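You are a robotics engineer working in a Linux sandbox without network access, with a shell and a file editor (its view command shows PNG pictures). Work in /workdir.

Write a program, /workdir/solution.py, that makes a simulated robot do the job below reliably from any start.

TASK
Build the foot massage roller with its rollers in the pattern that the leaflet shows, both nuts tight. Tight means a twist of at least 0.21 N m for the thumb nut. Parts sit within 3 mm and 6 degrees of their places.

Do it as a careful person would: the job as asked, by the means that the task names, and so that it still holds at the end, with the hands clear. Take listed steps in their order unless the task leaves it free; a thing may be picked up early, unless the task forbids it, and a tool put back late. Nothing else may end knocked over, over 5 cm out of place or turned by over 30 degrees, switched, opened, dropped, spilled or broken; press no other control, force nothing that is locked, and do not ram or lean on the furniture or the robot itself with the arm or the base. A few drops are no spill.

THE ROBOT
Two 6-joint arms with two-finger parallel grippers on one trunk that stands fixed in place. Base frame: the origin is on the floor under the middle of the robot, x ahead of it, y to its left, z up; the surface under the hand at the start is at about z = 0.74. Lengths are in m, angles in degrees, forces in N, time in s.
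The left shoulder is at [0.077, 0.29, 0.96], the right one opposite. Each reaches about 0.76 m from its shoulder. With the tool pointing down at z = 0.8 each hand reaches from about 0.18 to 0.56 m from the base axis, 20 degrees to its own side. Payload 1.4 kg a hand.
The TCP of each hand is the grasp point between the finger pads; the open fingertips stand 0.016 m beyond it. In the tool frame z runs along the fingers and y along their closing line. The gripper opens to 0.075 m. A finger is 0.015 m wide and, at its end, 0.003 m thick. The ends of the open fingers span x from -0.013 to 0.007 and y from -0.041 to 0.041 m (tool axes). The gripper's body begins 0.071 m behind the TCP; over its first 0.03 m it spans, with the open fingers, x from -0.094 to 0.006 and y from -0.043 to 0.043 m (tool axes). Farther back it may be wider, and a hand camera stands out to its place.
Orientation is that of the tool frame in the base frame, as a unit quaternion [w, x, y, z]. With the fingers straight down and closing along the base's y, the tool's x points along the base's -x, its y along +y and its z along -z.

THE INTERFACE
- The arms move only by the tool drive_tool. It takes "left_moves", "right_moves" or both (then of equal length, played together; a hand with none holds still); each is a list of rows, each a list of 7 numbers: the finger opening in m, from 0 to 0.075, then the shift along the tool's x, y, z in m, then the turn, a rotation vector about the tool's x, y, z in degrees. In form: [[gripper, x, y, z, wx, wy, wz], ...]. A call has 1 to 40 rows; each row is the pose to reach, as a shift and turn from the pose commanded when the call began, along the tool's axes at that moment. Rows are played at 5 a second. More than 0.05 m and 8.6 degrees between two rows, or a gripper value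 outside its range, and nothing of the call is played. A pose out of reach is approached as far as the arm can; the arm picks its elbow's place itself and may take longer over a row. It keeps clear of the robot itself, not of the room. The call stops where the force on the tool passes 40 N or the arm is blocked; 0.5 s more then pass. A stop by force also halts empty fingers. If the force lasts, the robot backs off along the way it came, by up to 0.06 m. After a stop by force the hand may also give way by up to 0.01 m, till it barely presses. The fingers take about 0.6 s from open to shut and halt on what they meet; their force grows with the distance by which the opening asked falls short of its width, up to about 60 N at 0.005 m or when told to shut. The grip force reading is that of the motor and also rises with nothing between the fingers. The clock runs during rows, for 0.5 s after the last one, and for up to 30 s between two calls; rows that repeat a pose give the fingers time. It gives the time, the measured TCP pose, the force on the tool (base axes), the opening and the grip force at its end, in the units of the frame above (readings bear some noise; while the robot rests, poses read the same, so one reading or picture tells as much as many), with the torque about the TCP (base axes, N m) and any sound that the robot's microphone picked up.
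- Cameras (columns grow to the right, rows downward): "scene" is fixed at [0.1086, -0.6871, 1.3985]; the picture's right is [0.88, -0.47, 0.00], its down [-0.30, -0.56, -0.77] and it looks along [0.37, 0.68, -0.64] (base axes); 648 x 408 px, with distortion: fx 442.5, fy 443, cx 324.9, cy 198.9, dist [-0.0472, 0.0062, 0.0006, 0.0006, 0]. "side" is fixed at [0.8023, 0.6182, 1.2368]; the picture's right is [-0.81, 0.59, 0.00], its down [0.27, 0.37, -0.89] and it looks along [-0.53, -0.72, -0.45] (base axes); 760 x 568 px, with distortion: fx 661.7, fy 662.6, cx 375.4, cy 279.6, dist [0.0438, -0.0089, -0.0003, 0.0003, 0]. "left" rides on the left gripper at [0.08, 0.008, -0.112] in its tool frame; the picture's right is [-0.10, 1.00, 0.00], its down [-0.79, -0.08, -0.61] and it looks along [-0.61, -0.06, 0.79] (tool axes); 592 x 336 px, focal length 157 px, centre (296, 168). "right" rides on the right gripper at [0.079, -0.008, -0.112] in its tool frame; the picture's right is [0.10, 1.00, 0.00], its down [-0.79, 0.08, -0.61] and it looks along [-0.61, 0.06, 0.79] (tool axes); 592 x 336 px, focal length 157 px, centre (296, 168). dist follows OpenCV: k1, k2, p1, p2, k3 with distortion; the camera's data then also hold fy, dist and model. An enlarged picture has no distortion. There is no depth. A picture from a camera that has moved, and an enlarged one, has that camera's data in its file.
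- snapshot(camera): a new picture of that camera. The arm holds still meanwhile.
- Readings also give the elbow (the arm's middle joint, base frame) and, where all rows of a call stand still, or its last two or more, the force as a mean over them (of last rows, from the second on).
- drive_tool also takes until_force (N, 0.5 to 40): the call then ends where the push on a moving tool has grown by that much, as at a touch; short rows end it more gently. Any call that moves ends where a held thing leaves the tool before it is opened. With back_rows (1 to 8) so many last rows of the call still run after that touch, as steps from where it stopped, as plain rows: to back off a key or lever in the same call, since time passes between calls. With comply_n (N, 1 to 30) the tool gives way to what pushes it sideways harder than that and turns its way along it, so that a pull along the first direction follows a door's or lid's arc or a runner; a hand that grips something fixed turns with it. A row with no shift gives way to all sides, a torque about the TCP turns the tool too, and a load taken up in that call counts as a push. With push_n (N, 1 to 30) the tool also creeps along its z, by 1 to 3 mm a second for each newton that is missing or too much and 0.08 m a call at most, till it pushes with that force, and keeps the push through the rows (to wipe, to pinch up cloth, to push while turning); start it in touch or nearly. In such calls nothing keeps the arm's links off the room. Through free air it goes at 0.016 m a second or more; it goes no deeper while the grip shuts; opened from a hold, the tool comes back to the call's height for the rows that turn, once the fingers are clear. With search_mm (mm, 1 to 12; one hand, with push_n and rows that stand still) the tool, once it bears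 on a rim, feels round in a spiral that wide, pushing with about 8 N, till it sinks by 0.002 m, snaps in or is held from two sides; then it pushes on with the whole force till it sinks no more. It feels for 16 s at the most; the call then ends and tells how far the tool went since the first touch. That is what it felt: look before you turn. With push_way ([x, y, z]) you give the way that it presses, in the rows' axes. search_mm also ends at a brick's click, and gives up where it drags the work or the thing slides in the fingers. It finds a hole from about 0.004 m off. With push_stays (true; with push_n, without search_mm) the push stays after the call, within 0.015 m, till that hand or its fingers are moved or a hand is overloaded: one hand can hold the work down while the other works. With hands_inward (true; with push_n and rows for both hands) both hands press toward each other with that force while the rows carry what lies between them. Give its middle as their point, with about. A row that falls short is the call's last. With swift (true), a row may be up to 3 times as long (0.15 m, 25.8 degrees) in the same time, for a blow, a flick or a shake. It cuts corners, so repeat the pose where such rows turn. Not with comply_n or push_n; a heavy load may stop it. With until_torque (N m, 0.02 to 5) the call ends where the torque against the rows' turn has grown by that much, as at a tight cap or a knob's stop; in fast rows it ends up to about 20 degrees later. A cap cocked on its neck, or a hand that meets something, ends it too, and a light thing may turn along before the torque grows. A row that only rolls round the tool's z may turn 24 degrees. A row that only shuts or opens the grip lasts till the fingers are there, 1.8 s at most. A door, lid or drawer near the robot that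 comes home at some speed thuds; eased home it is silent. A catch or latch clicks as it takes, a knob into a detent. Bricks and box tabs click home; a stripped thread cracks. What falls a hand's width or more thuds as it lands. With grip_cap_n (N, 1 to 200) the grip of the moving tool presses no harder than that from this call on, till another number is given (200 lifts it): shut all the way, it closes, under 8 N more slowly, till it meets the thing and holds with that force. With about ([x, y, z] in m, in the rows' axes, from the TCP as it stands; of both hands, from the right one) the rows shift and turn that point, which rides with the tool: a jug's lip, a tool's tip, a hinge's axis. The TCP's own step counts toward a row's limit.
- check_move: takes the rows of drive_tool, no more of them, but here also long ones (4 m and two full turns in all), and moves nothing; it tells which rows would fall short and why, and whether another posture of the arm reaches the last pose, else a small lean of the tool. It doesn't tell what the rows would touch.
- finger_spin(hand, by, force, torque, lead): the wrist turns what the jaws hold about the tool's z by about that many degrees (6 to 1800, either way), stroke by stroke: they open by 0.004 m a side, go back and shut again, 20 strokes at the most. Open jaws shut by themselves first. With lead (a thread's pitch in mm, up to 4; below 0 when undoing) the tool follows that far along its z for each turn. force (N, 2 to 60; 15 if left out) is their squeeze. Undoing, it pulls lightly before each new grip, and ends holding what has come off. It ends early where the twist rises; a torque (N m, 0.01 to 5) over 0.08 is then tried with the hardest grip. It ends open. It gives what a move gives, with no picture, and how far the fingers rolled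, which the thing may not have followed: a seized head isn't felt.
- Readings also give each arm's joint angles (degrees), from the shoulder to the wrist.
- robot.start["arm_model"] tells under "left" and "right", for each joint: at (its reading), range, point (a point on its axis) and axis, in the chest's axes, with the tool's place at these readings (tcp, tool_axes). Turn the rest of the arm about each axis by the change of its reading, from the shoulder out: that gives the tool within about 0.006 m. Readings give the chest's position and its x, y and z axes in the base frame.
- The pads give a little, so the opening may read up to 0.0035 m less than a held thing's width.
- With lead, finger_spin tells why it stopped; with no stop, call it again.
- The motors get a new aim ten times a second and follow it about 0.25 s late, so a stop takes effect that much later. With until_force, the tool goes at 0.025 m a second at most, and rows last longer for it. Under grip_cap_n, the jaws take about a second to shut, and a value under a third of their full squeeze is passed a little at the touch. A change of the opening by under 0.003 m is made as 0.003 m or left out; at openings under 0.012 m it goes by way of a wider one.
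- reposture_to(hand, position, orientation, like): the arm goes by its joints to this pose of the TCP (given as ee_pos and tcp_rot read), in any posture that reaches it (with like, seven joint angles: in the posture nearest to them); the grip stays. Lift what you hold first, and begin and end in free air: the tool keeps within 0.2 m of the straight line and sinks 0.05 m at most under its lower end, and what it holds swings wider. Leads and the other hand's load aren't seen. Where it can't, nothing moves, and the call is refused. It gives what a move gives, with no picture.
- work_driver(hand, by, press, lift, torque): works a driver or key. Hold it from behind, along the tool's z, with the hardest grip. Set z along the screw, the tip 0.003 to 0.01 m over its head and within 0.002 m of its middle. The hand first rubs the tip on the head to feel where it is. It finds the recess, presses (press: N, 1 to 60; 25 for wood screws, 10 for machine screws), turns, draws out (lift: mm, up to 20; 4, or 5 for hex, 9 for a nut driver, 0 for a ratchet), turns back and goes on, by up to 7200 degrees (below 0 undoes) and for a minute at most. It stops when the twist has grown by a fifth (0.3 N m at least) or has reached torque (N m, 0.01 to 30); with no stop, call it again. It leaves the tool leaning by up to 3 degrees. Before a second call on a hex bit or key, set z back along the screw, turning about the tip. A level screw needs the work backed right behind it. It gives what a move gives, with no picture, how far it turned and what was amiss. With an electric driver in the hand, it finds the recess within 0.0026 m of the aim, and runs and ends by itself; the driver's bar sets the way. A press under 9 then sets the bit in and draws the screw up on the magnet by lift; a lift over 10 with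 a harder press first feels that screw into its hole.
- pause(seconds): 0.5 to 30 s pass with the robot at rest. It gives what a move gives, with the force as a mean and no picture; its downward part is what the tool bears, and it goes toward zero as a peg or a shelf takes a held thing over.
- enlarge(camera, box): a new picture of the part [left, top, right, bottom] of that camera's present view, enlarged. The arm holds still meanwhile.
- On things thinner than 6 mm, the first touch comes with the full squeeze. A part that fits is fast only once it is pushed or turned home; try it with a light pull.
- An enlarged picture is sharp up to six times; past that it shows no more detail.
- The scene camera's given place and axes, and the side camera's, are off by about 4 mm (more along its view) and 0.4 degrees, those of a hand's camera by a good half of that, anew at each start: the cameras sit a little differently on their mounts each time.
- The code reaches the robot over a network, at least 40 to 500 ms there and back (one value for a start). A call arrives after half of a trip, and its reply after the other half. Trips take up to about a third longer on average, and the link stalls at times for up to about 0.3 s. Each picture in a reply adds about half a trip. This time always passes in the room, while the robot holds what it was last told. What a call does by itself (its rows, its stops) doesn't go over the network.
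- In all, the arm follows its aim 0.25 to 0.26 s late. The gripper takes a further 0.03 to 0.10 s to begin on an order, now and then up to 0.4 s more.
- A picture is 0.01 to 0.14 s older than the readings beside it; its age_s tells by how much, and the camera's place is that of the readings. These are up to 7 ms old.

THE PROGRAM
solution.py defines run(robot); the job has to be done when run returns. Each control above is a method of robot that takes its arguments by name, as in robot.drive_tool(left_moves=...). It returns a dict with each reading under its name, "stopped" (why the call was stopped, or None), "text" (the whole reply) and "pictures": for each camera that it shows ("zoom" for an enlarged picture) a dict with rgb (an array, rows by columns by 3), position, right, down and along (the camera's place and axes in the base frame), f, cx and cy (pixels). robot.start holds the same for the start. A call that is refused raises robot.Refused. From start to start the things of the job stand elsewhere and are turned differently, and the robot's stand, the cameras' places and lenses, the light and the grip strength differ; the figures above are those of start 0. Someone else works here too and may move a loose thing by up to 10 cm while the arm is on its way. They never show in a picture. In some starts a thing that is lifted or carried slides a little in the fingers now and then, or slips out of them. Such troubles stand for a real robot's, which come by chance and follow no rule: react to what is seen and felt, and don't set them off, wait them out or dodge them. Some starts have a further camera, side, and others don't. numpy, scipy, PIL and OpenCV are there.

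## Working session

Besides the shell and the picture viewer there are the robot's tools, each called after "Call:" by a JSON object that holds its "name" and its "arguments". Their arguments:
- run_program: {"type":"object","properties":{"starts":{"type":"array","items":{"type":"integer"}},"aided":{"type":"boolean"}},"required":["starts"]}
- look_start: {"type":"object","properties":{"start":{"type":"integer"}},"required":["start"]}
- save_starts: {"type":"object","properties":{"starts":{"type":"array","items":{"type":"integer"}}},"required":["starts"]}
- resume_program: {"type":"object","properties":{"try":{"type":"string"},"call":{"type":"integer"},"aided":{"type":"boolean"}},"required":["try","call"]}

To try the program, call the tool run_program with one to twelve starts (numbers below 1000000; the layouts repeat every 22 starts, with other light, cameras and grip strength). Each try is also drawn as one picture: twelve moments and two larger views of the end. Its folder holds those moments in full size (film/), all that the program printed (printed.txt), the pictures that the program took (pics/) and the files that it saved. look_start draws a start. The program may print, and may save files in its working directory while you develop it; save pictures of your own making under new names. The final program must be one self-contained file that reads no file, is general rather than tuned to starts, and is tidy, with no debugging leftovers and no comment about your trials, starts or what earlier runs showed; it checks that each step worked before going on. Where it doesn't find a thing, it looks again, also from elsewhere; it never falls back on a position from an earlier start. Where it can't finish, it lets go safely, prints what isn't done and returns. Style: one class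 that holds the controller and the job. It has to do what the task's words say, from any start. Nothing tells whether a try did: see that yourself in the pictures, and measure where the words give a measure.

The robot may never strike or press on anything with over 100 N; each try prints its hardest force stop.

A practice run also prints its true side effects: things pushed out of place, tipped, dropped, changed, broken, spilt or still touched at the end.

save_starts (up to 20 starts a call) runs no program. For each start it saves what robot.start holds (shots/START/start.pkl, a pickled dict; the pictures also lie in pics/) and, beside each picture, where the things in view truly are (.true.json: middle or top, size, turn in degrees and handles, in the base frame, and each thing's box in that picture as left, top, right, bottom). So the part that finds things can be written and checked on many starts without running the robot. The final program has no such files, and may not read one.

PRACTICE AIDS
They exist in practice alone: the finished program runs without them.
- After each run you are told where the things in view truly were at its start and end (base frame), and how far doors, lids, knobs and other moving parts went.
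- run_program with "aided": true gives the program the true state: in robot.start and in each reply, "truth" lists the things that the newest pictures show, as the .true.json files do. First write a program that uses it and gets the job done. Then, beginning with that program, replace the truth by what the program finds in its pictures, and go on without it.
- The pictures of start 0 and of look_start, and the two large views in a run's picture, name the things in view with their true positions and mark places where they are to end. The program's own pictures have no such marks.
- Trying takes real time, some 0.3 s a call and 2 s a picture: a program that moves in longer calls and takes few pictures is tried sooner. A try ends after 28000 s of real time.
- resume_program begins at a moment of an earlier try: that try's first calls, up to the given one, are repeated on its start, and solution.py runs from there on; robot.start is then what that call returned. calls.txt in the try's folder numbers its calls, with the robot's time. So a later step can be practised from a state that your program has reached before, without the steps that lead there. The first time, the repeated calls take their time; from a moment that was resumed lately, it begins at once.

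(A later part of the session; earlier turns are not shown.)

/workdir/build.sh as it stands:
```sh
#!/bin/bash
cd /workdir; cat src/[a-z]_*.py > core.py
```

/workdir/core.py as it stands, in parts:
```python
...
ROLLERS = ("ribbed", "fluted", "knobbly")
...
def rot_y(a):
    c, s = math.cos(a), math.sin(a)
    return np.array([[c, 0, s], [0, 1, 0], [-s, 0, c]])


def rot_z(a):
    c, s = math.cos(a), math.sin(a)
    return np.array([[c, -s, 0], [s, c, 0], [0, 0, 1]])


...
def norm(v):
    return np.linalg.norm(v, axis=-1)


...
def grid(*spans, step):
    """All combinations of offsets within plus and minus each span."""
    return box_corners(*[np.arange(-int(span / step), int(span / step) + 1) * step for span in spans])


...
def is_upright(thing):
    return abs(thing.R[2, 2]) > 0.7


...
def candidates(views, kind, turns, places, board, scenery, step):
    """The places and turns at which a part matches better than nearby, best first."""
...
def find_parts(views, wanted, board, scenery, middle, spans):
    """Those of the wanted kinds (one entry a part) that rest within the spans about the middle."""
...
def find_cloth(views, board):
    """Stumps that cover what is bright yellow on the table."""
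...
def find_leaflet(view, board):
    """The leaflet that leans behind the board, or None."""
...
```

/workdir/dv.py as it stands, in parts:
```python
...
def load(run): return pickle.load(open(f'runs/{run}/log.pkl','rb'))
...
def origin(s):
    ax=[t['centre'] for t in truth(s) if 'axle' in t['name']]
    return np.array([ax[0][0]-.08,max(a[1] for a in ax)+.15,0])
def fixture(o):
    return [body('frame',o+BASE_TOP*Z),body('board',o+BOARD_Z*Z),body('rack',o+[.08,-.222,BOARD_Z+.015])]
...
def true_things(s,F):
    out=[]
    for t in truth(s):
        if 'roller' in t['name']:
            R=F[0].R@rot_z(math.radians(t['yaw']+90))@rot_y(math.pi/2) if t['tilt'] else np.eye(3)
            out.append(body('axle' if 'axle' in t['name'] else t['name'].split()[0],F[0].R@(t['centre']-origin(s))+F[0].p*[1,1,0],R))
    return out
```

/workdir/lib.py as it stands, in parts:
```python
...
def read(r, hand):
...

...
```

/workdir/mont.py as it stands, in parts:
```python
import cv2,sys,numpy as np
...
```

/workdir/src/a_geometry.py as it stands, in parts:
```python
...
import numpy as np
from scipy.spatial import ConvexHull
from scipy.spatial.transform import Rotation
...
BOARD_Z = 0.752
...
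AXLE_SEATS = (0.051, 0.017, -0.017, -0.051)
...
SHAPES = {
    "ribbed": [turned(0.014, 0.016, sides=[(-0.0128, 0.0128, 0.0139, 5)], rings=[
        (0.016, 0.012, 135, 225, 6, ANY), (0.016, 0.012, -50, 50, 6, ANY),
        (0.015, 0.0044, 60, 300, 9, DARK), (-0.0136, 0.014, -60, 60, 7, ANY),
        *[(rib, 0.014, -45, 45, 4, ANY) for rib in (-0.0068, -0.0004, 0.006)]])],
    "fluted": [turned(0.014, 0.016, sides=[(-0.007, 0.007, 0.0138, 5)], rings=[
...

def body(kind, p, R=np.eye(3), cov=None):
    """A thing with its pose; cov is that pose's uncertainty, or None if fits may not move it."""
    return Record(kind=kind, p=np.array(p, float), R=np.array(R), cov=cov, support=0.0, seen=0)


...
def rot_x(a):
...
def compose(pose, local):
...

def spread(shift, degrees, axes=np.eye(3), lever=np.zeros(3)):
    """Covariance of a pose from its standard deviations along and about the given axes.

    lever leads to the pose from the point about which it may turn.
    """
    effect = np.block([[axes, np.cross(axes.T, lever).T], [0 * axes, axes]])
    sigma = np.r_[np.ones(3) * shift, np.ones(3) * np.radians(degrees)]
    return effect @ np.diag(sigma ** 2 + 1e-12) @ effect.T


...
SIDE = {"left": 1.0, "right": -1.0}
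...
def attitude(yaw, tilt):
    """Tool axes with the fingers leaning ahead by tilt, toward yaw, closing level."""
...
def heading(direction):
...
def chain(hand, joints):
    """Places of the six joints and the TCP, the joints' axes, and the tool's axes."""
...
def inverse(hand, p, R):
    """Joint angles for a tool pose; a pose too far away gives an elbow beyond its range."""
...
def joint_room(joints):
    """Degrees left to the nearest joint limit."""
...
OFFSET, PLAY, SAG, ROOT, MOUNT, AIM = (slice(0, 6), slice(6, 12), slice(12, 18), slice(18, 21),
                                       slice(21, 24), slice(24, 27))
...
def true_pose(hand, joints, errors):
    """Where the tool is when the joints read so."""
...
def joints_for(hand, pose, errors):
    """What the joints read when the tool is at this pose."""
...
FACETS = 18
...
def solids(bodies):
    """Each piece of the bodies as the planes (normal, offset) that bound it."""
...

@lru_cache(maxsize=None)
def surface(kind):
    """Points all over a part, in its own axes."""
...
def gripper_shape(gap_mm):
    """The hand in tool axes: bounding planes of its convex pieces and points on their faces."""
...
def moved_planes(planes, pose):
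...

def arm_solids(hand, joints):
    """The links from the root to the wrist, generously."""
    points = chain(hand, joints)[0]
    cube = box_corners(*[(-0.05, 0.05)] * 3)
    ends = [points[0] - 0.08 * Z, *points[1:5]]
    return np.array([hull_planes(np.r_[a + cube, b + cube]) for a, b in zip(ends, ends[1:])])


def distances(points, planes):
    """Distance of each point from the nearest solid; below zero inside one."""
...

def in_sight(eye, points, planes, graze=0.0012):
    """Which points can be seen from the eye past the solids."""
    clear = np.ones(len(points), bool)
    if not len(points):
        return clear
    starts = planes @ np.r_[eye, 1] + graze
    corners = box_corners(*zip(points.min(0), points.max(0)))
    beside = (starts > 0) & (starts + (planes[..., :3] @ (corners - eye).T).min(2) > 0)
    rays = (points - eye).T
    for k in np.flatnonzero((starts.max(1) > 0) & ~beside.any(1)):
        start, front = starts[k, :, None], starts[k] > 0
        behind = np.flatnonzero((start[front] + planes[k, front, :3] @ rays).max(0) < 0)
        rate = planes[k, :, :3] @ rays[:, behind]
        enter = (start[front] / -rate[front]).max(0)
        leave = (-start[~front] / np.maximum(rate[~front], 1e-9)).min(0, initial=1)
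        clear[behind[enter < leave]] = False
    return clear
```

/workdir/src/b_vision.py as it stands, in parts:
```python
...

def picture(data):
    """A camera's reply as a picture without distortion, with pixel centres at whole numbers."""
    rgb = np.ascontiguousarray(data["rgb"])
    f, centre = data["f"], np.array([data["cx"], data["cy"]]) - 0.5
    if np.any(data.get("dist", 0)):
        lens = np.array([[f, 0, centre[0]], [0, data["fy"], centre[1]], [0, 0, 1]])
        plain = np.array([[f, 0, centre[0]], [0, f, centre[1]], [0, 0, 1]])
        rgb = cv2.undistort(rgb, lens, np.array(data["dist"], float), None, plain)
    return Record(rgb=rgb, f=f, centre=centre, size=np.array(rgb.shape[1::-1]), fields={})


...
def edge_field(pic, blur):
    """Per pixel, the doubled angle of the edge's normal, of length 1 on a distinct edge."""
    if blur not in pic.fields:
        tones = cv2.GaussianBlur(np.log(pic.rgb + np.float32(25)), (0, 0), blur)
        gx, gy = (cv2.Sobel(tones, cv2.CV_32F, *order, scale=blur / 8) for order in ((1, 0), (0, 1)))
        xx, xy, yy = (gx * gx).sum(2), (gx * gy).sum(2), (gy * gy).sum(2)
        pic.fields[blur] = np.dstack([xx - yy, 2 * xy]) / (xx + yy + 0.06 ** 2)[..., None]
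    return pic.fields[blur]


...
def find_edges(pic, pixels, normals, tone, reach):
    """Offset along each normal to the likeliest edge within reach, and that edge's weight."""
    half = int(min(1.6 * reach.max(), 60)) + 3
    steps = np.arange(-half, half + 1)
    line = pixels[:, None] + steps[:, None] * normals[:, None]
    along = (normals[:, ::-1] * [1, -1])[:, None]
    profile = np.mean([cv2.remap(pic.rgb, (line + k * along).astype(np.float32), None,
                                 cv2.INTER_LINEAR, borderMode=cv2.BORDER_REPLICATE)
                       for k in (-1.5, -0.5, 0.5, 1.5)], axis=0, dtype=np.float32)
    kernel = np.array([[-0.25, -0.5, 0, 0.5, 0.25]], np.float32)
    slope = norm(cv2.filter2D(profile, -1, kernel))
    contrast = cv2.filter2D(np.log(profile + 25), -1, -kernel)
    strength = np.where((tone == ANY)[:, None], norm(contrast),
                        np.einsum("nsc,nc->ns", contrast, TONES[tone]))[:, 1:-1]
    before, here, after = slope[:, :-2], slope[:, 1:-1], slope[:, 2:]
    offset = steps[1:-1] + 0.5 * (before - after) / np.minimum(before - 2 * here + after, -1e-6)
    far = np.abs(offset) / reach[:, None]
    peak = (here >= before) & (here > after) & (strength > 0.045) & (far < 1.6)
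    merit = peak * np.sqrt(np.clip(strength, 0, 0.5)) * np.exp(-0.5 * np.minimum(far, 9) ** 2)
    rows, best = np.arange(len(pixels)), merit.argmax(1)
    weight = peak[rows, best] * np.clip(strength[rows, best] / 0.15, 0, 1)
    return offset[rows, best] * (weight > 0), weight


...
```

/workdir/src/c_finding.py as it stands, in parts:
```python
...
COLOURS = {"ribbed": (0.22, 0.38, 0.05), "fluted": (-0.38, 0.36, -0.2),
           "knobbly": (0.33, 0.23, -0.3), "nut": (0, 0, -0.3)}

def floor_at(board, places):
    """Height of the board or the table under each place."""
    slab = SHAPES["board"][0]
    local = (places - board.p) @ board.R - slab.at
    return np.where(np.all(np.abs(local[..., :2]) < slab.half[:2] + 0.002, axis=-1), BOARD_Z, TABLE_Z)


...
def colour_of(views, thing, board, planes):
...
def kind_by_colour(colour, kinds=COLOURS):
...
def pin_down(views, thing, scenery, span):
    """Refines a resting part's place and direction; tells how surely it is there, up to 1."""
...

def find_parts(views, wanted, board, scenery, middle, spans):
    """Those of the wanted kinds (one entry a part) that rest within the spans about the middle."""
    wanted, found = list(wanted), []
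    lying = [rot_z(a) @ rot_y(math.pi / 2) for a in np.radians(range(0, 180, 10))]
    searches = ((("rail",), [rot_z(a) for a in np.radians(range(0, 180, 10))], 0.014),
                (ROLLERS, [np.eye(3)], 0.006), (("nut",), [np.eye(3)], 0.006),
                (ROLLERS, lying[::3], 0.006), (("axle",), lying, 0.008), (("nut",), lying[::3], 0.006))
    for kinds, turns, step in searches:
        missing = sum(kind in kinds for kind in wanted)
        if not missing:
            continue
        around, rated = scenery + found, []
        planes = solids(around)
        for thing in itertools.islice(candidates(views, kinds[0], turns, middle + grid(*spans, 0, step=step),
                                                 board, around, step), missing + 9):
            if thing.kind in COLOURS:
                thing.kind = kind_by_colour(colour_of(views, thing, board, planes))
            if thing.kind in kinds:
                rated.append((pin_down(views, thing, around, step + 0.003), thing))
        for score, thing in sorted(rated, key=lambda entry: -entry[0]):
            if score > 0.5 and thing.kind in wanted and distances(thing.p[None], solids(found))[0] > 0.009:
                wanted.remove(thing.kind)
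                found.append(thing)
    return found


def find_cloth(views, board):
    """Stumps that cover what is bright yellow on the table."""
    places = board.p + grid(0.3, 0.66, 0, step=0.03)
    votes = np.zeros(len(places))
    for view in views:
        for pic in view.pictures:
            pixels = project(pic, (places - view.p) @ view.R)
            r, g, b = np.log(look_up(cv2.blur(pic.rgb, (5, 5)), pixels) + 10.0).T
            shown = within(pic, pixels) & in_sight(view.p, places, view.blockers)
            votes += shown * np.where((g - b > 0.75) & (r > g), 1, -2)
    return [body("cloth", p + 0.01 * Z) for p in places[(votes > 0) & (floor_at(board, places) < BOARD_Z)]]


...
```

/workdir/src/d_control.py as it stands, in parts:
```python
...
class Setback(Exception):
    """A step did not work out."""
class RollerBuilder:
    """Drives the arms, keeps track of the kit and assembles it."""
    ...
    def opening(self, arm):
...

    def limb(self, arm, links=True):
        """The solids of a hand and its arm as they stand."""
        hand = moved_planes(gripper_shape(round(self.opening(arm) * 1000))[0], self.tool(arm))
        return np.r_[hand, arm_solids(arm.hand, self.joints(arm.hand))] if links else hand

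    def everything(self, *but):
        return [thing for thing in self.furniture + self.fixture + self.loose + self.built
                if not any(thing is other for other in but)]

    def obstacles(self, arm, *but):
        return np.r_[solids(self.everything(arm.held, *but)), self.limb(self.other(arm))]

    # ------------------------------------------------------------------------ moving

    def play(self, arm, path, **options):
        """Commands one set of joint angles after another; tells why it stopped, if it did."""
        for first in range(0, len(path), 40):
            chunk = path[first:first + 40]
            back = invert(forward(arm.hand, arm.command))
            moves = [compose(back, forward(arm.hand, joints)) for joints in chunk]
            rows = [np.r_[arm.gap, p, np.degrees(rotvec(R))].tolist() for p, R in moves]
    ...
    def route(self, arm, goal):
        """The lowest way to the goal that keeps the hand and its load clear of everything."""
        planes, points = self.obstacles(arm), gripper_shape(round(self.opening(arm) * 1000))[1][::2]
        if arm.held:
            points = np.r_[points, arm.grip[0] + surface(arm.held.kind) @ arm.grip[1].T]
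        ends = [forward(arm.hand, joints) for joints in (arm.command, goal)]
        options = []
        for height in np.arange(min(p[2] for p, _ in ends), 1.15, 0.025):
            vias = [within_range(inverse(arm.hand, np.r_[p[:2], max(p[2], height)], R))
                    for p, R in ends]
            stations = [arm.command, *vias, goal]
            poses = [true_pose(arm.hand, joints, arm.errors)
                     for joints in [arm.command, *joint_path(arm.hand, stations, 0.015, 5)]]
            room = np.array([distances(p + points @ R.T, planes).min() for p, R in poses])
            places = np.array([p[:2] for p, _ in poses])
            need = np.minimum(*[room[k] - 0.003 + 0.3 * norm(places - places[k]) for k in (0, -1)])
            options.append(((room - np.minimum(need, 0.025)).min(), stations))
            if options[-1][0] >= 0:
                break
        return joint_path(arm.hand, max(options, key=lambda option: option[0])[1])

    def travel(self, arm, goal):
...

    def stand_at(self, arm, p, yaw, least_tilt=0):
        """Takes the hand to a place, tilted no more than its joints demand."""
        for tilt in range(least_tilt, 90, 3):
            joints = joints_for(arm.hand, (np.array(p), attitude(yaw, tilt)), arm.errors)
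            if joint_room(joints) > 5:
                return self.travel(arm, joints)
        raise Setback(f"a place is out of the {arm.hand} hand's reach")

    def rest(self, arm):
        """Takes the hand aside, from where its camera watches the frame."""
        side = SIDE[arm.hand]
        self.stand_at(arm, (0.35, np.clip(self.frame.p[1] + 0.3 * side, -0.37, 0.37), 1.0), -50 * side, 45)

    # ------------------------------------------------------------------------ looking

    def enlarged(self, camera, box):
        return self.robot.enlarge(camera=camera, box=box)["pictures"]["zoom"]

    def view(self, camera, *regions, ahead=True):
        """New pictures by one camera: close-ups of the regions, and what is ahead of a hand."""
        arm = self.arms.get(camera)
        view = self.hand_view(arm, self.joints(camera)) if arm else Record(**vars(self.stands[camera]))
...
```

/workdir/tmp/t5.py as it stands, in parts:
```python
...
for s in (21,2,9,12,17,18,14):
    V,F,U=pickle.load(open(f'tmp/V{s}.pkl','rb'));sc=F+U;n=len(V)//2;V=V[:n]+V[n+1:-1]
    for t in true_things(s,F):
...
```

View /workdir/tmp/m0.png

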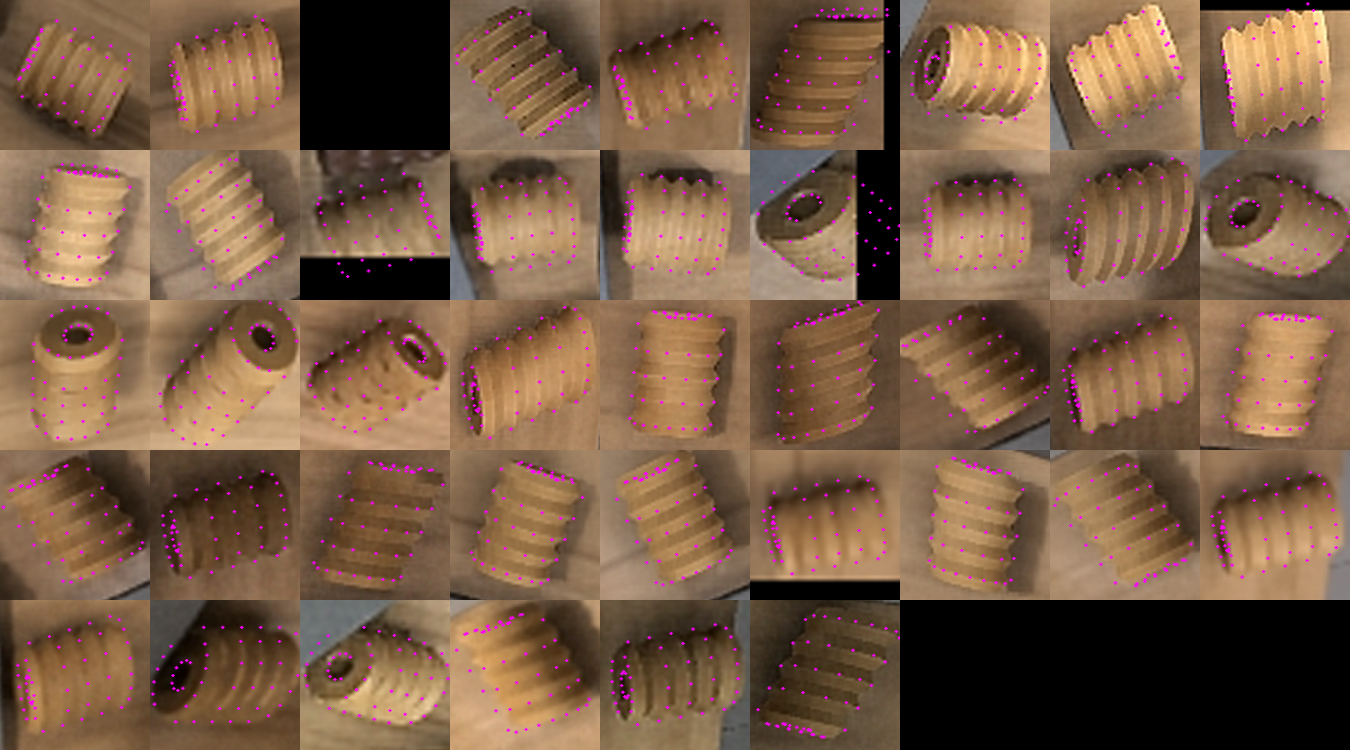

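```bash
cd /workdir && cat > tmp/t8.py <<'E'
from dv import *
import core
def mk(gain,thr):
    def edge_field(pic, blur):
        if blur not in pic.fields:
            tones = cv2.GaussianBlur(np.log(pic.rgb + np.float32(25)), (0, 0), blur)
            m=tones.mean(2,keepdims=True);tones=m+gain*(tones-m)
            gx, gy = (cv2.Sobel(tones, cv2.CV_32F, *order, scale=blur / 8) for order in ((1, 0), (0, 1)))
            xx, xy, yy = (gx * gx).sum(2), (gx * gy).sum(2), (gy * gy).sum(2)
            pic.fields[blur] = np.dstack([xx - yy, 2 * xy]) / (xx + yy + thr ** 2)[..., None]
        return pic.fields[blur]
    return edge_field
lying = [rot_z(a) @ rot_y(math.pi / 2) for a in np.radians(range(7, 180, 30))]
res={}
for s in map(int,sys.argv[1:]):
    V,F,U=pickle.load(open(f'tmp/V{s}.pkl','rb'));n=len(V)//2;l=find_leaflet(V[n],F[1]);V=V[:n]+V[n+1:-1];sc=F+U+[l]+find_cloth(V,F[1])
    sc+=find_parts(V,['nut','nut','rail'],F[1],sc,F[1].p,(.23,.44))
    T=true_things(s,F);sc+=[t for t in T if is_upright(t)]
    for cfg in [(1,.06,.006),(3,.06,.006),(5,.08,.006),(3,.04,.006),(3,.05,.004),(5,.08,.004)]:
        core.edge_field=mk(*cfg[:2])
        for v in V:
            for p in v.pictures:p.fields={}
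        C=list(itertools.islice(candidates(V,'ribbed',lying,F[1].p+grid(.23,.44,0,step=cfg[2]),F[1],sc,cfg[2]),60))
        res.setdefault(cfg,[]).append([next((k for k,c in enumerate(C) if norm(c.p-t.p)<.01),99) for t in T if not is_upright(t)])
for k,v in res.items():print(k,v)
E
./py tmp/t8.py 21 2 9 & ./py tmp/t8.py 12 17 18 14; wait
```

```text
(1, 0.06, 0.006) [[5, 0], [5, 0, 2, 99, 1], [99, 0, 10, 7]]
(3, 0.06, 0.006) [[1, 0], [4, 1, 3, 11, 0], [2, 0, 9, 6]]
(5, 0.08, 0.006) [[1, 0], [2, 1, 4, 6, 0], [1, 0, 8, 6]]
(3, 0.04, 0.006) [[1, 0], [3, 1, 4, 13, 0], [2, 0, 9, 6]]
(3, 0.05, 0.004) [[2, 1], [2, 1, 4, 3, 0], [0, 1, 3, 4]]
(5, 0.08, 0.004) [[3, 4], [2, 1, 4, 3, 0], [0, 1, 3, 2]]
(1, 0.06, 0.006) [[99, 0, 4], [1, 0, 9], [10, 14, 0], [7, 0]]
(3, 0.06, 0.006) [[99, 0, 5], [1, 0, 2], [3, 10, 0], [9, 0]]
(5, 0.08, 0.006) [[14, 3, 7], [1, 0, 2], [1, 11, 0], [2, 0]]
(3, 0.04, 0.006) [[99, 0, 3], [1, 0, 2], [2, 9, 0], [8, 0]]
(3, 0.05, 0.004) [[10, 6, 8], [1, 0, 3], [7, 4, 0], [1, 2]]
(5, 0.08, 0.004) [[7, 6, 9], [1, 0, 2], [1, 2, 0], [1, 2]]
```

```bash
cd /workdir && python3 - <<'E'
s=open('src/b_vision.py').read()
s=s.replace('''(0, 0), blur)
''','''(0, 0), blur) @ VIVID
''').replace("0.06 ** 2","0.07 ** 2")
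s=s.replace('''def picture(data):''','''# Makes differences of colour count for more than differences of brightness.
VIVID = (4 * np.eye(3) - 1).astype(np.float32)


def picture(data):''')
open('src/b_vision.py','w').write(s)
s=open('src/c_finding.py').read()
s=s.replace("(ROLLERS, lying[::3], 0.006)","(ROLLERS, lying[::3], 0.004)").replace("missing + 9","missing + 14")
open('src/c_finding.py','w').write(s)
E
./build.sh; ./py tmp/t3.py 0 21 2 9 & ./py tmp/t3.py 12 17 18 14; wait
sed -i 's/norm(contrast),/norm(contrast @ VIVID),/' src/b_vision.py; ./build.sh;  ./py tmp/t3.py 0 21 2 9 & ./py tmp/t3.py 12 17 18 14; wait
```

```text
0 leaflet True 15 17 OK: r0.93 f0.92(0) f0.90(0) f0.87(1) k0.86(0) k0.86(1) k0.85(1) r0.80(1) r0.76(1) r0.75(1) r0.74(1) n0.80 n0.72 k-0.80(1) f-0.70(2) | REJ: f0.43(4!) r-0.32 r0.31 n0.30 k0.30(10!) | MISSED:
21 leaflet True 14 19 OK: r0.95 f0.93(0) f0.91(1) k0.90(0) f0.90(1) k0.88(1) k0.87(1) f0.86(0) r0.80(1) r0.78(1) r0.76(0) n0.82 n0.78 k-0.66(1) | REJ: r-0.50(2) r-0.32 r-0.31 r-0.30 k0.30(11!) | MISSED: ('ribbed', np.False_, array([-0.1 ,  0.36, -0.02]))
2 leaflet True 15 23 OK: r0.85 f0.90(0) f0.89(0) k0.87(0) k0.85(1) r0.79(0) r0.77(1) k0.71(1) n0.77 n0.54 f-0.76(1) f-0.75(1) k-0.73(1) r-0.56(1) r-0.54(2) | REJ: f0.33(2!) k0.33(7!) r0.30(3!) r0.30(4!) f0.25(4!) | MISSED:
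9 leaflet True 15 23 OK: r0.85 f0.94(0) f0.93(0) f0.92(1) k0.88(1) k0.88(0) f0.87(1) k0.83(1) r0.75(1) n0.76 n0.76 k-0.63(1) r-0.54(1) r-0.52(1) r-0.51(1) | REJ: k0.35(5!) r-0.35 r0.34(3!) r0.34(5!) r0.31(4!) | MISSED:
12 leaflet True 15 23 OK: r0.80 k0.92(0) f0.92(0) f0.86(0) f0.85(0) f0.83(1) k0.82(1) k0.75(0) r0.74(0) r0.69(1) n0.86 n0.76 k-0.59(1) r-0.58(0) r-0.54(1) | REJ: r0.30(4!) k0.28(6!) r-0.28 r0.28(4!) r0.27 | MISSED:
17 leaflet True 15 23 OK: r0.88 k0.92(0) f0.91(0) f0.90(0) f0.85(0) k0.85(1) k0.85(1) k0.82(1) r0.81(1) r0.74(0) n0.80 n0.79 f-0.73(1) r-0.57(0) r-0.57(1) | REJ: r-0.32 r-0.30 r0.30(3!) r0.30(2!) r-0.29 | MISSED:
18 leaflet True 15 22 OK: r0.87 f0.91(0) f0.90(0) f0.88(1) f0.86(1) k0.84(1) k0.82(0) k0.81(1) r0.76(1) r0.74(1) n0.75 n0.74 k-0.68(1) r-0.57(1) r-0.53(1) | REJ: k0.33(4!) r0.30(3!) r0.30(3!) r0.28 r-0.28 | MISSED:
14 leaflet True 15 23 OK: r0.85 k0.92(0) k0.90(0) f0.86(0) k0.86(0) f0.82(1) f0.80(1) k0.79(1) r0.77(1) f0.71(0) r0.67(1) n0.76 n0.75 r-0.55(0) r-0.51(1) | REJ: n0.33(22!) r0.30(5!) n0.29(19!) r-0.28 r0.28(5!) | MISSED:
0 leaflet True 15 17 OK: r0.93 f0.92(0) f0.90(0) f0.87(1) k0.86(0) k0.86(1) k0.85(1) r0.80(1) r0.77(1) r0.75(1) r0.74(1) n0.80 n0.71 k-0.80(1) f-0.70(2) | REJ: f0.43(4!) r-0.33 r0.31 k0.30(10!) r-0.30 | MISSED:
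21 leaflet True 15 22 OK: r0.95 f0.93(0) f0.91(1) k0.90(0) f0.90(1) k0.88(1) k0.87(1) f0.86(0) r0.80(1) r0.78(1) r0.76(0) n0.82 n0.78 k-0.67(1) r-0.53(3) | REJ: r-0.34 r-0.32 k0.32(11!) r-0.30 r-0.30 | MISSED:
2 leaflet True 15 27 OK: r0.85 f0.90(0) f0.89(0) k0.87(0) k0.85(1) r0.80(0) r0.77(1) k0.70(1) n0.76 n0.54 f-0.76(1) f-0.76(1) k-0.73(1) r-0.57(1) r-0.55(2) | REJ: f0.33(3!) r0.32(3!) k0.32(7!) r0.30(4!) f0.26(4!) | MISSED:
9 leaflet True 15 28 OK: r0.85 f0.94(0) f0.93(0) f0.92(1) k0.88(0) k0.88(1) f0.87(1) k0.83(1) r0.76(1) n0.76 n0.76 k-0.63(1) r-0.54(1) r-0.54(1) r-0.53(1) | REJ: k0.36(5!) r0.34(5!) r0.34(3!) r-0.33 r0.32(4!) | MISSED:
12 leaflet True 15 24 OK: r0.80 k0.92(0) f0.92(0) f0.86(0) f0.85(0) f0.83(1) k0.82(1) k0.75(0) r0.74(0) r0.70(1) n0.86 n0.76 r-0.59(0) k-0.59(1) r-0.55(1) | REJ: r0.32(4!) r-0.32 r0.30(4!) r-0.30 k0.29(6!) | MISSED:
17 leaflet True 15 26 OK: r0.88 k0.92(0) f0.91(0) f0.90(0) f0.85(0) k0.85(1) k0.85(1) k0.82(1) r0.81(1) r0.74(0) n0.80 n0.79 f-0.74(1) r-0.58(0) r-0.57(1) | REJ: r-0.33 r0.31(3!) r0.31(2!) r-0.30 k-0.30 | MISSED:
18 leaflet True 15 24 OK: r0.87 f0.91(0) f0.90(0) f0.88(1) f0.86(1) k0.84(1) k0.82(0) k0.81(1) r0.76(1) r0.74(1) n0.75 n0.74 k-0.69(1) r-0.59(1) r-0.53(1) | REJ: k0.33(5!) r0.30(3!) r0.29(3!) r-0.28 r0.28 | MISSED:
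14 leaflet True 15 30 OK: r0.85 k0.92(0) k0.90(0) f0.86(0) k0.86(0) f0.82(1) f0.80(1) k0.79(1) r0.77(1) f0.71(0) r0.68(1) n0.76 n0.75 r-0.56(0) r-0.51(1) | REJ: n0.31(22!) n0.30(19!) r0.30(5!) r-0.29 r0.29(5!) | MISSED:
```

```bash
cd /workdir && sed -i 's/norm(contrast @ VIVID),/norm(contrast),/' src/b_vision.py && python3 - <<'E'
s=open('src/c_finding.py').read()
a=s.index('def find_parts(');b=s.index('def find_cloth(')
s=s[:a]+'''def find_parts(views, wanted, board, scenery, middle, spans):
    """Those of the wanted kinds (one entry a part) that rest within the spans about the middle."""
    wanted, found, rated = list(wanted), [], []
    flat = [rot_z(a) for a in np.radians(range(0, 180, 10))]
    lying = [R @ rot_y(math.pi / 2) for R in flat]
    for kinds, turns, step, least in (
            (("rail",), flat, 0.014, 0.55), (ROLLERS, flat[:1], 0.006, 0.55),
            (("nut",), flat[:1], 0.006, 0.55), (ROLLERS, lying[::3], 0.004, SEEN),
            (("axle",), lying, 0.008, SEEN), (("nut",), lying[::3], 0.006, SEEN)):
        missing = sum(kind in kinds for kind in wanted)
        around, places = scenery + found, middle + grid(*spans, 0, step=step)
        for thing in itertools.islice(candidates(views, kinds[0], turns, places, board, around, step),
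                                      missing and missing + 14):
            if thing.kind in COLOURS:
                thing.kind = kind_by_colour(colour_of(views, thing, board, solids(around)))
            if thing.kind in kinds:
                rated.append((pin_down(views, thing, around, step + 0.003), thing))
        for score, thing in sorted(rated, key=lambda entry: -entry[0]):
            if score > least and thing.kind in wanted and distances(thing.p[None], solids(found))[0] > 0.009:
                wanted.remove(thing.kind)
                found.append(thing)
    return found


'''+s[b:]
s=s.replace('''

def floor_at''','''SEEN = 0.43


def floor_at''',1)
open('src/c_finding.py','w').write(s)

s=open('src/a_geometry.py').read()
s=s.replace('''def body(kind, p, R=np.eye(3), cov=None):
    """A thing with its pose; cov is that pose's uncertainty, or None if fits may not move it."""
    return Record(kind=kind, p=np.array(p, float), R=np.array(R), cov=cov, support=0.0, seen=0)
''','''def body(kind, p, R=np.eye(3)):
    """A thing with its pose; cov is that pose's uncertainty, or None if fits may not move it."""
    return Record(identity=object(), kind=kind, half=SHAPES[kind][0].half, p=np.array(p, float),
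                  R=np.array(R), cov=None, support=0.0, seen=0)
''')
s=s.replace('''def spread(''','''def raised(pose, height):
    return pose[0] + height * Z, pose[1]


def spread(''')
s+='''

# ---------------------------------------------------------------------------- grasps

# How far above a part's middle the fingertips end.
TIP_HEIGHTS = {"axle": 0.032, "rail": -0.004, "nut": -0.0035, **dict.fromkeys(ROLLERS, -0.006)}


def pinch(kind, spin, tilt, depth):
    """The tool's pose in the axes of a part that it holds across its axis, at this tool z."""
    R, lean = attitude(spin, tilt), math.radians(tilt)
    height = TIP_HEIGHTS[kind] + 0.01 * max(math.sin(lean), 0) + (0.016 - depth) * math.cos(lean)
    return height * Z - R @ [-0.003, 0, depth], R


def grasps(thing):
    """The tool poses that take a part from above, each with its style: tilt and depth."""
    for R, tilt, depth, spin in itertools.product(
            (thing.R, thing.R @ rot_x(math.pi)), range(-90, 81, 10),
            (0.008,) if thing.kind in ("rail", "nut") else (0.008, 0.012),
            (90, 270) if thing.kind == "rail" else range(0, 360, 10)):
        if R[2, 2] > -0.7:
            pose = compose((thing.p, R), pinch(thing.kind, spin, tilt, depth))
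            if pose[1][2, 2] < -0.15:
                yield (tilt, depth), pose
'''
s=s.replace('''def arm_solids(hand, joints):
    """The links from the root to the wrist, generously."""
    points = chain(hand, joints)[0]''','''def arm_solids(hand, joints, errors):
    """The links from the root to the wrist, generously."""
    points = chain(hand, joints)[0] + errors[ROOT]''')
open('src/a_geometry.py','w').write(s)

s=open('src/d_control.py').read()
a=s.index('    def limb(');b=s.index('    # ------------------------------------------------------------------------ moving')
s=s[:a]+'''    def limb(self, arm, links=True, joints=None):
        """The solids of a hand and its arm, as they stand unless joint angles are given."""
        joints = self.joints(arm.hand) if joints is None else joints
        hand = moved_planes(gripper_shape(round(self.opening(arm) * 1000))[0],
                            true_pose(arm.hand, joints, arm.errors))
        return np.r_[hand, arm_solids(arm.hand, joints, arm.errors)] if links else hand

    def everything(self, *but):
        return [thing for thing in self.furniture + self.fixture + self.loose + self.built
                if thing not in but]

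    def obstacles(self, arm, *but):
        return np.r_[solids(self.everything(arm.held, *but)), self.limb(self.other(arm))]

'''+s[b:]
a=s.index('    def stand_at(');b=s.index('    # ------------------------------------------------------------------------ looking')
s=s[:a]+'''    def stance(self, arm, p, yaw, least_tilt=0):
        """Joint angles that put the hand at a place, tilted no more than their range demands."""
        for tilt in range(least_tilt, 90, 3):
            joints = joints_for(arm.hand, (np.array(p), attitude(yaw, tilt)), arm.errors)
            if joint_room(joints) > 5:
                return joints
        raise Setback(f"a place is out of the {arm.hand} hand's reach")

    def aside(self, arm):
        """The joint angles at which an idle arm is out of the way and watches the frame."""
        side = SIDE[arm.hand]
        return self.stance(arm, (0.35, np.clip(self.frame.p[1] + 0.3 * side, -0.37, 0.37), 1.0), -50 * side, 45)

    def rest(self, arm):
        if np.abs(self.joints(arm.hand) - self.aside(arm)).max() > 0.15:
            self.travel(arm, self.aside(arm))

'''+s[b:]
open('src/d_control.py','w').write(s)
E
cat > src/e_job.py <<'E'

    # ------------------------------------------------------------------------ planning

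    def holds(self, thing, lifts, *but):
        """The best way to hold a part where it is, for each hand and style of grasp.

        The hand comes down through the lifts; it has to get to the second and may stop at any
        later one, at a cost.
        """
        best = {}
        points = gripper_shape(round(2000 * thing.half[0]) + 10)[1]
        for arm in self.arms.values():
            other = self.other(arm)
            planes = np.r_[solids(self.everything(thing, *but)), self.limb(other, joints=self.aside(other))]
            for style, pose in grasps(thing):
                reached, room, slack = [], 0.03, 30
                for lift in lifts:
                    p, R = raised(pose, lift)
                    joints = inverse(arm.hand, p - arm.errors[ROOT], R) - arm.errors[OFFSET]
                    slack = min(slack, joint_room(joints))
                    if slack > 5:
                        room = min(room, distances(p + points @ R.T, planes).min())
                    if slack <= 5 or room < 0.002:
                        break
                    cost = (10 / (slack - 3) + 0.006 / room + lift / 0.025 + abs(style[0] - 25) / 50
                            + 100 * style[1] + 0.5 * np.sum(joints[4:] ** 2))
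                    reached.append(Record(arm=arm, style=style, pose=pose, lift=lift, cost=cost))
                rivals = reached[1:] + [best[key] for key in [(arm.hand, style)] if key in best]
                if rivals:
                    best[arm.hand, style] = min(rivals, key=lambda hold: hold.cost)
        return best
E
./build.sh; cat > tmp/p1.py <<'E'
from dv import *
def world(s):
    st=pickle.load(open(f'shots/{s}/start.pkl','rb'))
    b=RollerBuilder(Record(start=st));o=origin(s)
    b.fixture=F=fixture(o);b.frame,b.board,b.rack=F
    b.loose=true_things(s,F)+[body('rail',o+[-.09,-.01,BOARD_Z+.008])]
    b.furniture.append(body('leaflet',o+[.17,0,.742],rot_y(-math.radians(60))))
    return b,o
def desc(h):
    j=inverse(h.arm.hand,*h.pose);return f"{h.arm.hand[0]}{h.style} c{h.cost:.1f} lift{h.lift*1e3:.0f} yaw{heading(h.pose[1][:,1])-90:.0f}"
if __name__=='__main__':
  for s in map(int,sys.argv[1:]):
    b,o=world(s);t0=time.time()
    b.built=[body('axle',o+[0,y,.82]) for y in AXLE_SEATS]
    S=[b.holds(body('ribbed',o+[0,y,.786]),[.12,*np.arange(.096,-.001,-.012)]) for y in AXLE_SEATS[:2]]
    print(s,o[:2],round(time.time()-t0,1),[desc(min(H.values(),key=lambda h:h.cost)) for H in S],sorted({k[1][0] for k in S[0] if k[0]=='left'}))
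    out=[]
    for t in b.loose:
        if t.kind not in ROLLERS: continue
        H=b.holds(t,[.05,0]);K=H.keys()&S[0].keys()
        if K:
            k=min(K,key=lambda k:H[k].cost+S[0][k].cost);out.append(f"{'' if is_upright(t) else 'L'}{k[0][0]}{k[1][0]}:{H[k].cost:.0f}+{S[0][k].cost:.0f}")
        else: out.append(f"{'' if is_upright(t) else 'L'}X{(t.p-o)[:2]}{sorted({k[1][0] for k in H})}")
    print('   ',*out,round(time.time()-t0))
E
./py tmp/p1.py 0 1 2 4 5 > tmp/o1 & ./py tmp/p1.py 6 8 12 14 17 > tmp/o2; wait; cat tmp/o1 tmp/o2
```

```text
0 [ 0.45 -0.07] 28.8 ['r(60, 0.012) c4.2 lift0 yaw0', 'r(60, 0.012) c3.9 lift0 yaw0'] [-60, -50, -40, -30, -20, -10, 20, 30, 40, 50, 60, 70, 80]
    l30:2+5 Ll60:4+4 r20:2+4 r30:2+5 l30:2+5 r20:2+4 r20:2+4 Ll-50:4+8 r20:2+4 l30:2+5 r20:2+4 l30:2+5 77
1 [ 0.4  -0.02] 55.4 ['r(20, 0.008) c4.1 lift48 yaw90', 'l(20, 0.008) c4.0 lift48 yaw-90'] [-80, -70, -60, -50, -40, -30, -20, -10, 0, 10, 20, 30, 40, 50, 60, 70, 80]
    r20:2+4 Lr70:4+5 r20:2+4 r20:2+4 r20:2+4 l10:2+4 r20:2+4 l10:2+4 Ll70:4+6 l10:2+4 r20:2+4 l10:2+4 124
2 [0.45 0.08] 16.4 ['l(60, 0.012) c4.0 lift0 yaw0', 'l(60, 0.012) c3.8 lift0 yaw0'] [-80, -70, -60, -50, -40, -30, -20, -10, 0, 10, 20, 30, 40, 50, 60, 70, 80]
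    Ll60:4+4 Ll70:4+5 l30:2+5 l10:2+4 r40:3+5 l10:2+4 l40:2+5 Ll80:5+7 Ll60:3+4 Ll70:4+5 r40:2+5 l10:2+4 73
4 [0.4  0.03] 19.7 ['l(10, 0.008) c4.1 lift36 yaw-80', 'r(20, 0.008) c4.0 lift48 yaw90'] [-80, -70, -60, -50, -40, -30, -20, -10, 0, 10, 20, 30, 40, 50, 60, 70, 80]
    l10:2+4 l10:2+4 l30:2+5 Ll80:3+7 l10:2+4 l10:2+4 r20:2+4 Ll60:4+4 l10:2+4 l10:2+4 r40:2+5 l10:2+4 58
5 [ 0.4  -0.12] 23.5 ['r(20, 0.008) c4.2 lift48 yaw90', 'r(60, 0.012) c3.9 lift0 yaw0'] [-80, -70, -60, -50, -40, -30, -20, -10, 20, 30, 40, 50, 60, 70, 80]
    r20:2+4 Ll60:4+4 r20:2+4 r20:2+4 r20:2+4 Ll80:4+7 r20:2+4 l30:2+5 l20:2+5 r20:2+4 r20:2+4 r20:2+4 43
6 [0.5  0.08] 22.9 ['l(60, 0.012) c4.0 lift0 yaw0', 'l(60, 0.012) c3.8 lift0 yaw0'] [-80, -70, -60, -50, -40, -30, -20, -10, 0, 10, 20, 30, 40, 50, 60, 70, 80]
    l20:2+5 l20:2+5 l40:2+6 l30:2+5 Ll60:4+4 l40:2+6 r50:2+6 Ll70:3+5 Ll-50:5+7 Ll-50:4+7 l40:3+6 l20:2+5 62
8 [0.55 0.03] 9.8 ['l(60, 0.012) c4.5 lift12 yaw0', 'l(60, 0.012) c4.0 lift12 yaw0'] [-70, -60, -50, -40, -30, -20, 30, 40, 50, 60, 70, 80]
    Ll80:4+7 l40:2+6 r50:2+6 l40:2+6 l40:2+6 l40:2+6 r50:2+6 l40:2+6 l40:2+6 Ll70:4+5 l40:2+6 l40:2+6 66
12 [ 0.5  -0.12] 35.3 ['r(60, 0.012) c4.1 lift0 yaw0', 'r(60, 0.012) c3.8 lift0 yaw0'] [-50, -40, 30, 40, 50, 60, 70, 80]
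    r20:2+5 r30:2+5 r20:2+5 Ll-50:4+10 Ll60:4+4 r20:2+5 r40:2+6 r30:2+5 r30:2+5 r30:3+5 r40:2+6 Lr70:3+5 74
14 [ 0.4  -0.12] 19.5 ['r(20, 0.008) c4.2 lift48 yaw90', 'r(60, 0.012) c3.9 lift0 yaw0'] [-80, -70, -60, -50, -40, -30, -20, -10, 20, 30, 40, 50, 60, 70, 80]
    l30:2+5 l20:2+5 r20:2+4 Ll60:4+4 r20:2+4 r20:2+4 r10:2+4 l30:2+5 Ll60:4+4 r30:3+5 r20:2+4 l30:2+5 91
17 [ 0.4  -0.12] 18.1 ['r(20, 0.008) c4.2 lift48 yaw90', 'l(30, 0.008) c4.0 lift48 yaw-80'] [-80, -70, -60, -50, -40, -30, -20, -10, 20, 30, 40, 50, 60, 70, 80]
    Ll70:4+5 Ll80:5+6 r30:2+5 l30:2+5 r20:2+4 l20:2+5 r10:2+4 r20:2+4 l30:2+5 r20:2+4 r20:2+4 Ll70:4+5 67
```

```bash
cd /workdir && python3 - <<'E'
s=open('src/a_geometry.py').read()
s=s.replace("from scipy.spatial import ConvexHull","from scipy.spatial import ConvexHull, cKDTree")
s=s.replace('''def in_sight(''','''def patches(points):
    """The points in 64 groups of neighbours, with each group's middle and radius."""
    order = cKDTree(points, leafsize=4).indices
    groups = points[order[np.linspace(0, len(order) - 1, 64 * (1 + len(order) // 64)).round().astype(int)]]
    groups = np.c_[groups, np.ones(len(groups))].reshape(64, -1, 4)
    middles = groups.mean(1)
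    return groups.transpose(0, 2, 1), middles.T, norm(groups - middles[:, None]).max(1)


def clearance(shape, pose, planes, enough=0.03):
    """The least distance between the solids and patches that stand at a pose."""
    groups, middles, radii = shape
    planes = planes.transpose(1, 0, 2).reshape(-1, 4) @ np.r_[np.c_[pose[1], pose[0]], [[0, 0, 0, 1]]]
    rough = (planes @ middles).reshape(FACETS, -1, len(radii)).max(0)
    solid, group = np.nonzero(rough - radii < min(enough, (rough + radii).min()))
    near = planes.reshape(FACETS, -1, 4)[:, solid].transpose(1, 0, 2)
    return (near @ groups[group]).max(1).min(initial=enough)


def in_sight(''')
s=s.replace("def pinch(","@lru_cache(maxsize=None)\ndef pinch(")
open('src/a_geometry.py','w').write(s)
s=open('src/d_control.py').read()
s=s.replace("[1][::2]\n","[1]\n").replace("        options = []\n","        shape, options = patches(points), []\n").replace("[distances(p + points @ R.T, planes).min() for p, R in poses]","[clearance(shape, pose, planes) for pose in poses]")
open('src/d_control.py','w').write(s)
E
cat > src/e_job.py <<'E'

    # ------------------------------------------------------------------------ planning

    def strain(self, arm, pose):
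        """How awkward a tool pose is for an arm; endless if it is out of reach."""
        joints = inverse(arm.hand, pose[0] - arm.errors[ROOT], pose[1]) - arm.errors[OFFSET]
        room = joint_room(joints)
        return 10 / (min(room, 30) - 3) + 0.5 * np.sum(joints[4:] ** 2) if room > 5 else math.inf

    def holds(self, thing, lifts, *but):
        """The best way to hold a part where it is, for each hand and style of grasp.

        The hand comes down through the lifts; it has to get to the second and may stop short of
        any later one, at a cost.
        """
        best, shape = {}, patches(gripper_shape(round(2000 * thing.half[0]) + 10)[1])
        for arm in self.arms.values():
            other = self.other(arm)
            planes = np.r_[solids(self.everything(thing, *but)), self.limb(other, joints=self.aside(other))]
            options = [(self.strain(arm, raised(pose, lifts[0])), style, pose) for style, pose in grasps(thing)]
            for strain, style, pose in sorted(options, key=lambda option: option[0]):
                key, room = (arm.hand, style), 0.03
                for lift in lifts:
                    strain = max(strain, self.strain(arm, raised(pose, lift))) if strain < math.inf else strain
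                    cost = strain + abs(style[0] - 25) / 50 + 100 * style[1]
                    if cost + 0.006 / room >= (best[key].cost if key in best else math.inf):
                        break
                    room = clearance(shape, raised(pose, lift), planes, room)
                    if room < 0.002:
                        break
                    cost += 0.006 / room + lift / 0.025
                    if lift < lifts[0] and (key not in best or cost < best[key].cost):
                        best[key] = Record(arm=arm, style=style, pose=pose, lift=lift, cost=cost)
        return best
E
./build.sh; ./py tmp/p1.py 0 3 7 9 10 11  > tmp/o1 & ./py tmp/p1.py 13 15 16 18 19 20 21 > tmp/o2; wait; cat tmp/o1 tmp/o2
```

```text
0 [ 0.45 -0.07] 2.0 ['r(60, 0.012) c4.2 lift0 yaw0', 'r(60, 0.012) c3.9 lift0 yaw0'] [-60, -50, -40, -30, -20, -10, 20, 30, 40, 50, 60, 70, 80]
    l30:2+5 Ll60:4+4 r20:2+4 r30:2+5 l30:2+5 r20:2+4 r20:2+4 Ll-50:4+8 r20:2+4 l30:2+5 r20:2+4 l30:2+5 7
3 [ 0.45 -0.07] 1.8 ['r(60, 0.012) c4.2 lift0 yaw0', 'r(60, 0.012) c3.9 lift0 yaw0'] [-60, -50, -40, -30, -20, -10, 20, 30, 40, 50, 60, 70, 80]
    l30:2+5 l20:2+5 r20:2+4 r20:2+4 l30:2+5 l30:2+5 r20:2+4 Ll60:4+4 l30:2+5 r20:4+4 r20:2+4 l30:2+5 7
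7 [ 0.4  -0.12] 2.6 ['r(20, 0.008) c4.2 lift48 yaw90', 'r(60, 0.012) c3.9 lift0 yaw0'] [-80, -70, -60, -50, -40, -30, -20, -10, 20, 30, 40, 50, 60, 70, 80]
    Ll60:4+4 l30:2+5 r10:2+4 r20:2+4 r20:2+4 r20:2+4 r30:2+5 Ll60:4+4 l20:2+5 r20:2+4 r20:2+4 l30:2+5 7
9 [ 0.5  -0.07] 1.3 ['r(60, 0.012) c4.2 lift0 yaw0', 'r(60, 0.012) c3.8 lift0 yaw0'] [-70, -60, -50, -40, -30, 30, 40, 50, 60, 70, 80]
    l40:2+5 l40:2+5 r40:2+5 Ll60:4+4 Ll60:4+4 r30:2+5 r30:2+5 l40:2+5 Ll60:4+4 l40:2+5 r30:2+5 Ll60:5+4 6
10 [0.45 0.08] 1.7 ['l(60, 0.012) c4.0 lift0 yaw0', 'l(60, 0.012) c3.8 lift0 yaw0'] [-80, -70, -60, -50, -40, -30, -20, -10, 0, 10, 20, 30, 40, 50, 60, 70, 80]
    l30:2+5 l10:3+4 r40:2+5 l10:2+4 Ll-50:4+7 Ll60:4+4 l30:2+5 l10:2+4 l10:2+4 l10:2+4 r40:2+5 Ll60:5+4 6
11 [ 0.5  -0.02] 1.2 ['l(60, 0.012) c4.1 lift0 yaw0', 'r(60, 0.012) c3.9 lift0 yaw0'] [-80, -70, -60, -50, -40, -30, -20, -10, 20, 30, 40, 50, 60, 70, 80]
    l30:2+5 Ll80:4+7 r30:2+5 l30:2+5 l30:2+5 l30:2+5 r30:2+5 l30:2+5 Ll60:5+4 l30:2+5 r30:2+5 l30:2+5 4
13 [ 0.45 -0.02] 2.0 ['l(60, 0.012) c4.2 lift0 yaw0', 'r(60, 0.012) c4.0 lift0 yaw0'] [-80, -70, -60, -50, -40, -30, -20, -10, 0, 10, 20, 30, 40, 50, 60, 70, 80]
    r30:2+5 l20:2+5 r40:2+5 l20:2+5 Ll70:3+5 l20:2+5 r30:2+5 l20:2+5 l20:2+5 r30:2+5 r30:2+5 l20:2+5 8
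15 [ 0.4  -0.12] 2.8 ['r(20, 0.008) c4.2 lift48 yaw90', 'r(60, 0.012) c3.9 lift0 yaw0'] [-80, -70, -60, -50, -40, -30, -20, -10, 20, 30, 40, 50, 60, 70, 80]
    r20:2+4 Ll70:4+5 r10:2+4 r20:2+4 l30:2+5 l30:2+5 r40:2+5 l30:2+5 l20:2+5 l30:2+5 r20:2+4 Ll-60:4+9 8
16 [0.5  0.03] 1.4 ['l(60, 0.012) c4.1 lift0 yaw0', 'l(60, 0.012) c3.9 lift0 yaw0'] [-80, -70, -60, -50, -40, -30, -20, -10, 0, 20, 30, 40, 50, 60, 70, 80]
    l30:2+5 l30:2+5 r40:2+5 l30:2+5 Ll70:3+5 l30:2+5 l30:2+5 l30:2+5 l30:2+5 l30:2+5 r40:2+5 l30:2+5 5
18 [0.55 0.03] 0.9 ['l(60, 0.012) c4.0 lift0 yaw0', 'l(60, 0.012) c3.8 lift0 yaw0'] [-70, -60, -50, -40, -30, -20, 30, 40, 50, 60, 70, 80]
    Ll80:3+6 l40:2+6 r50:2+6 Ll80:3+6 Ll60:4+4 l40:2+6 r50:2+6 l40:2+6 l40:2+6 X[ 0.06 -0.11][] l40:2+6 l40:2+6 5
19 [0.45 0.03] 1.7 ['l(60, 0.012) c4.1 lift0 yaw0', 'l(60, 0.012) c3.9 lift0 yaw0'] [-80, -70, -60, -50, -40, -30, -20, -10, 0, 10, 20, 30, 40, 50, 60, 70, 80]
    Ll70:4+5 l10:2+4 r30:2+5 l10:2+4 l10:2+4 Ll-60:4+8 r30:2+5 l10:2+4 l10:2+4 Lr70:3+5 r40:2+5 l10:2+4 6
20 [ 0.45 -0.12] 1.7 ['r(60, 0.012) c4.1 lift0 yaw0', 'r(60, 0.012) c3.8 lift0 yaw0'] [-70, -60, -50, -40, -30, -20, 30, 40, 50, 60, 70, 80]
    l30:2+5 l30:2+5 r20:2+4 r20:2+4 r30:2+5 Ll60:4+4 r40:2+5 r20:2+4 Ll70:4+5 r20:2+4 r40:2+5 r30:2+5 6
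21 [ 0.4  -0.02] 1.4 ['r(20, 0.008) c4.1 lift48 yaw90', 'l(20, 0.008) c4.0 lift48 yaw-90'] [-80, -70, -60, -50, -40, -30, -20, -10, 0, 10, 20, 30, 40, 50, 60, 70, 80]
    r20:2+4 l10:2+4 r20:2+4 Ll60:3+4 Ll60:4+4 r20:2+4 r20:2+4 r20:2+4 l10:2+4 l10:2+4 r40:2+5 l10:2+4 4
```

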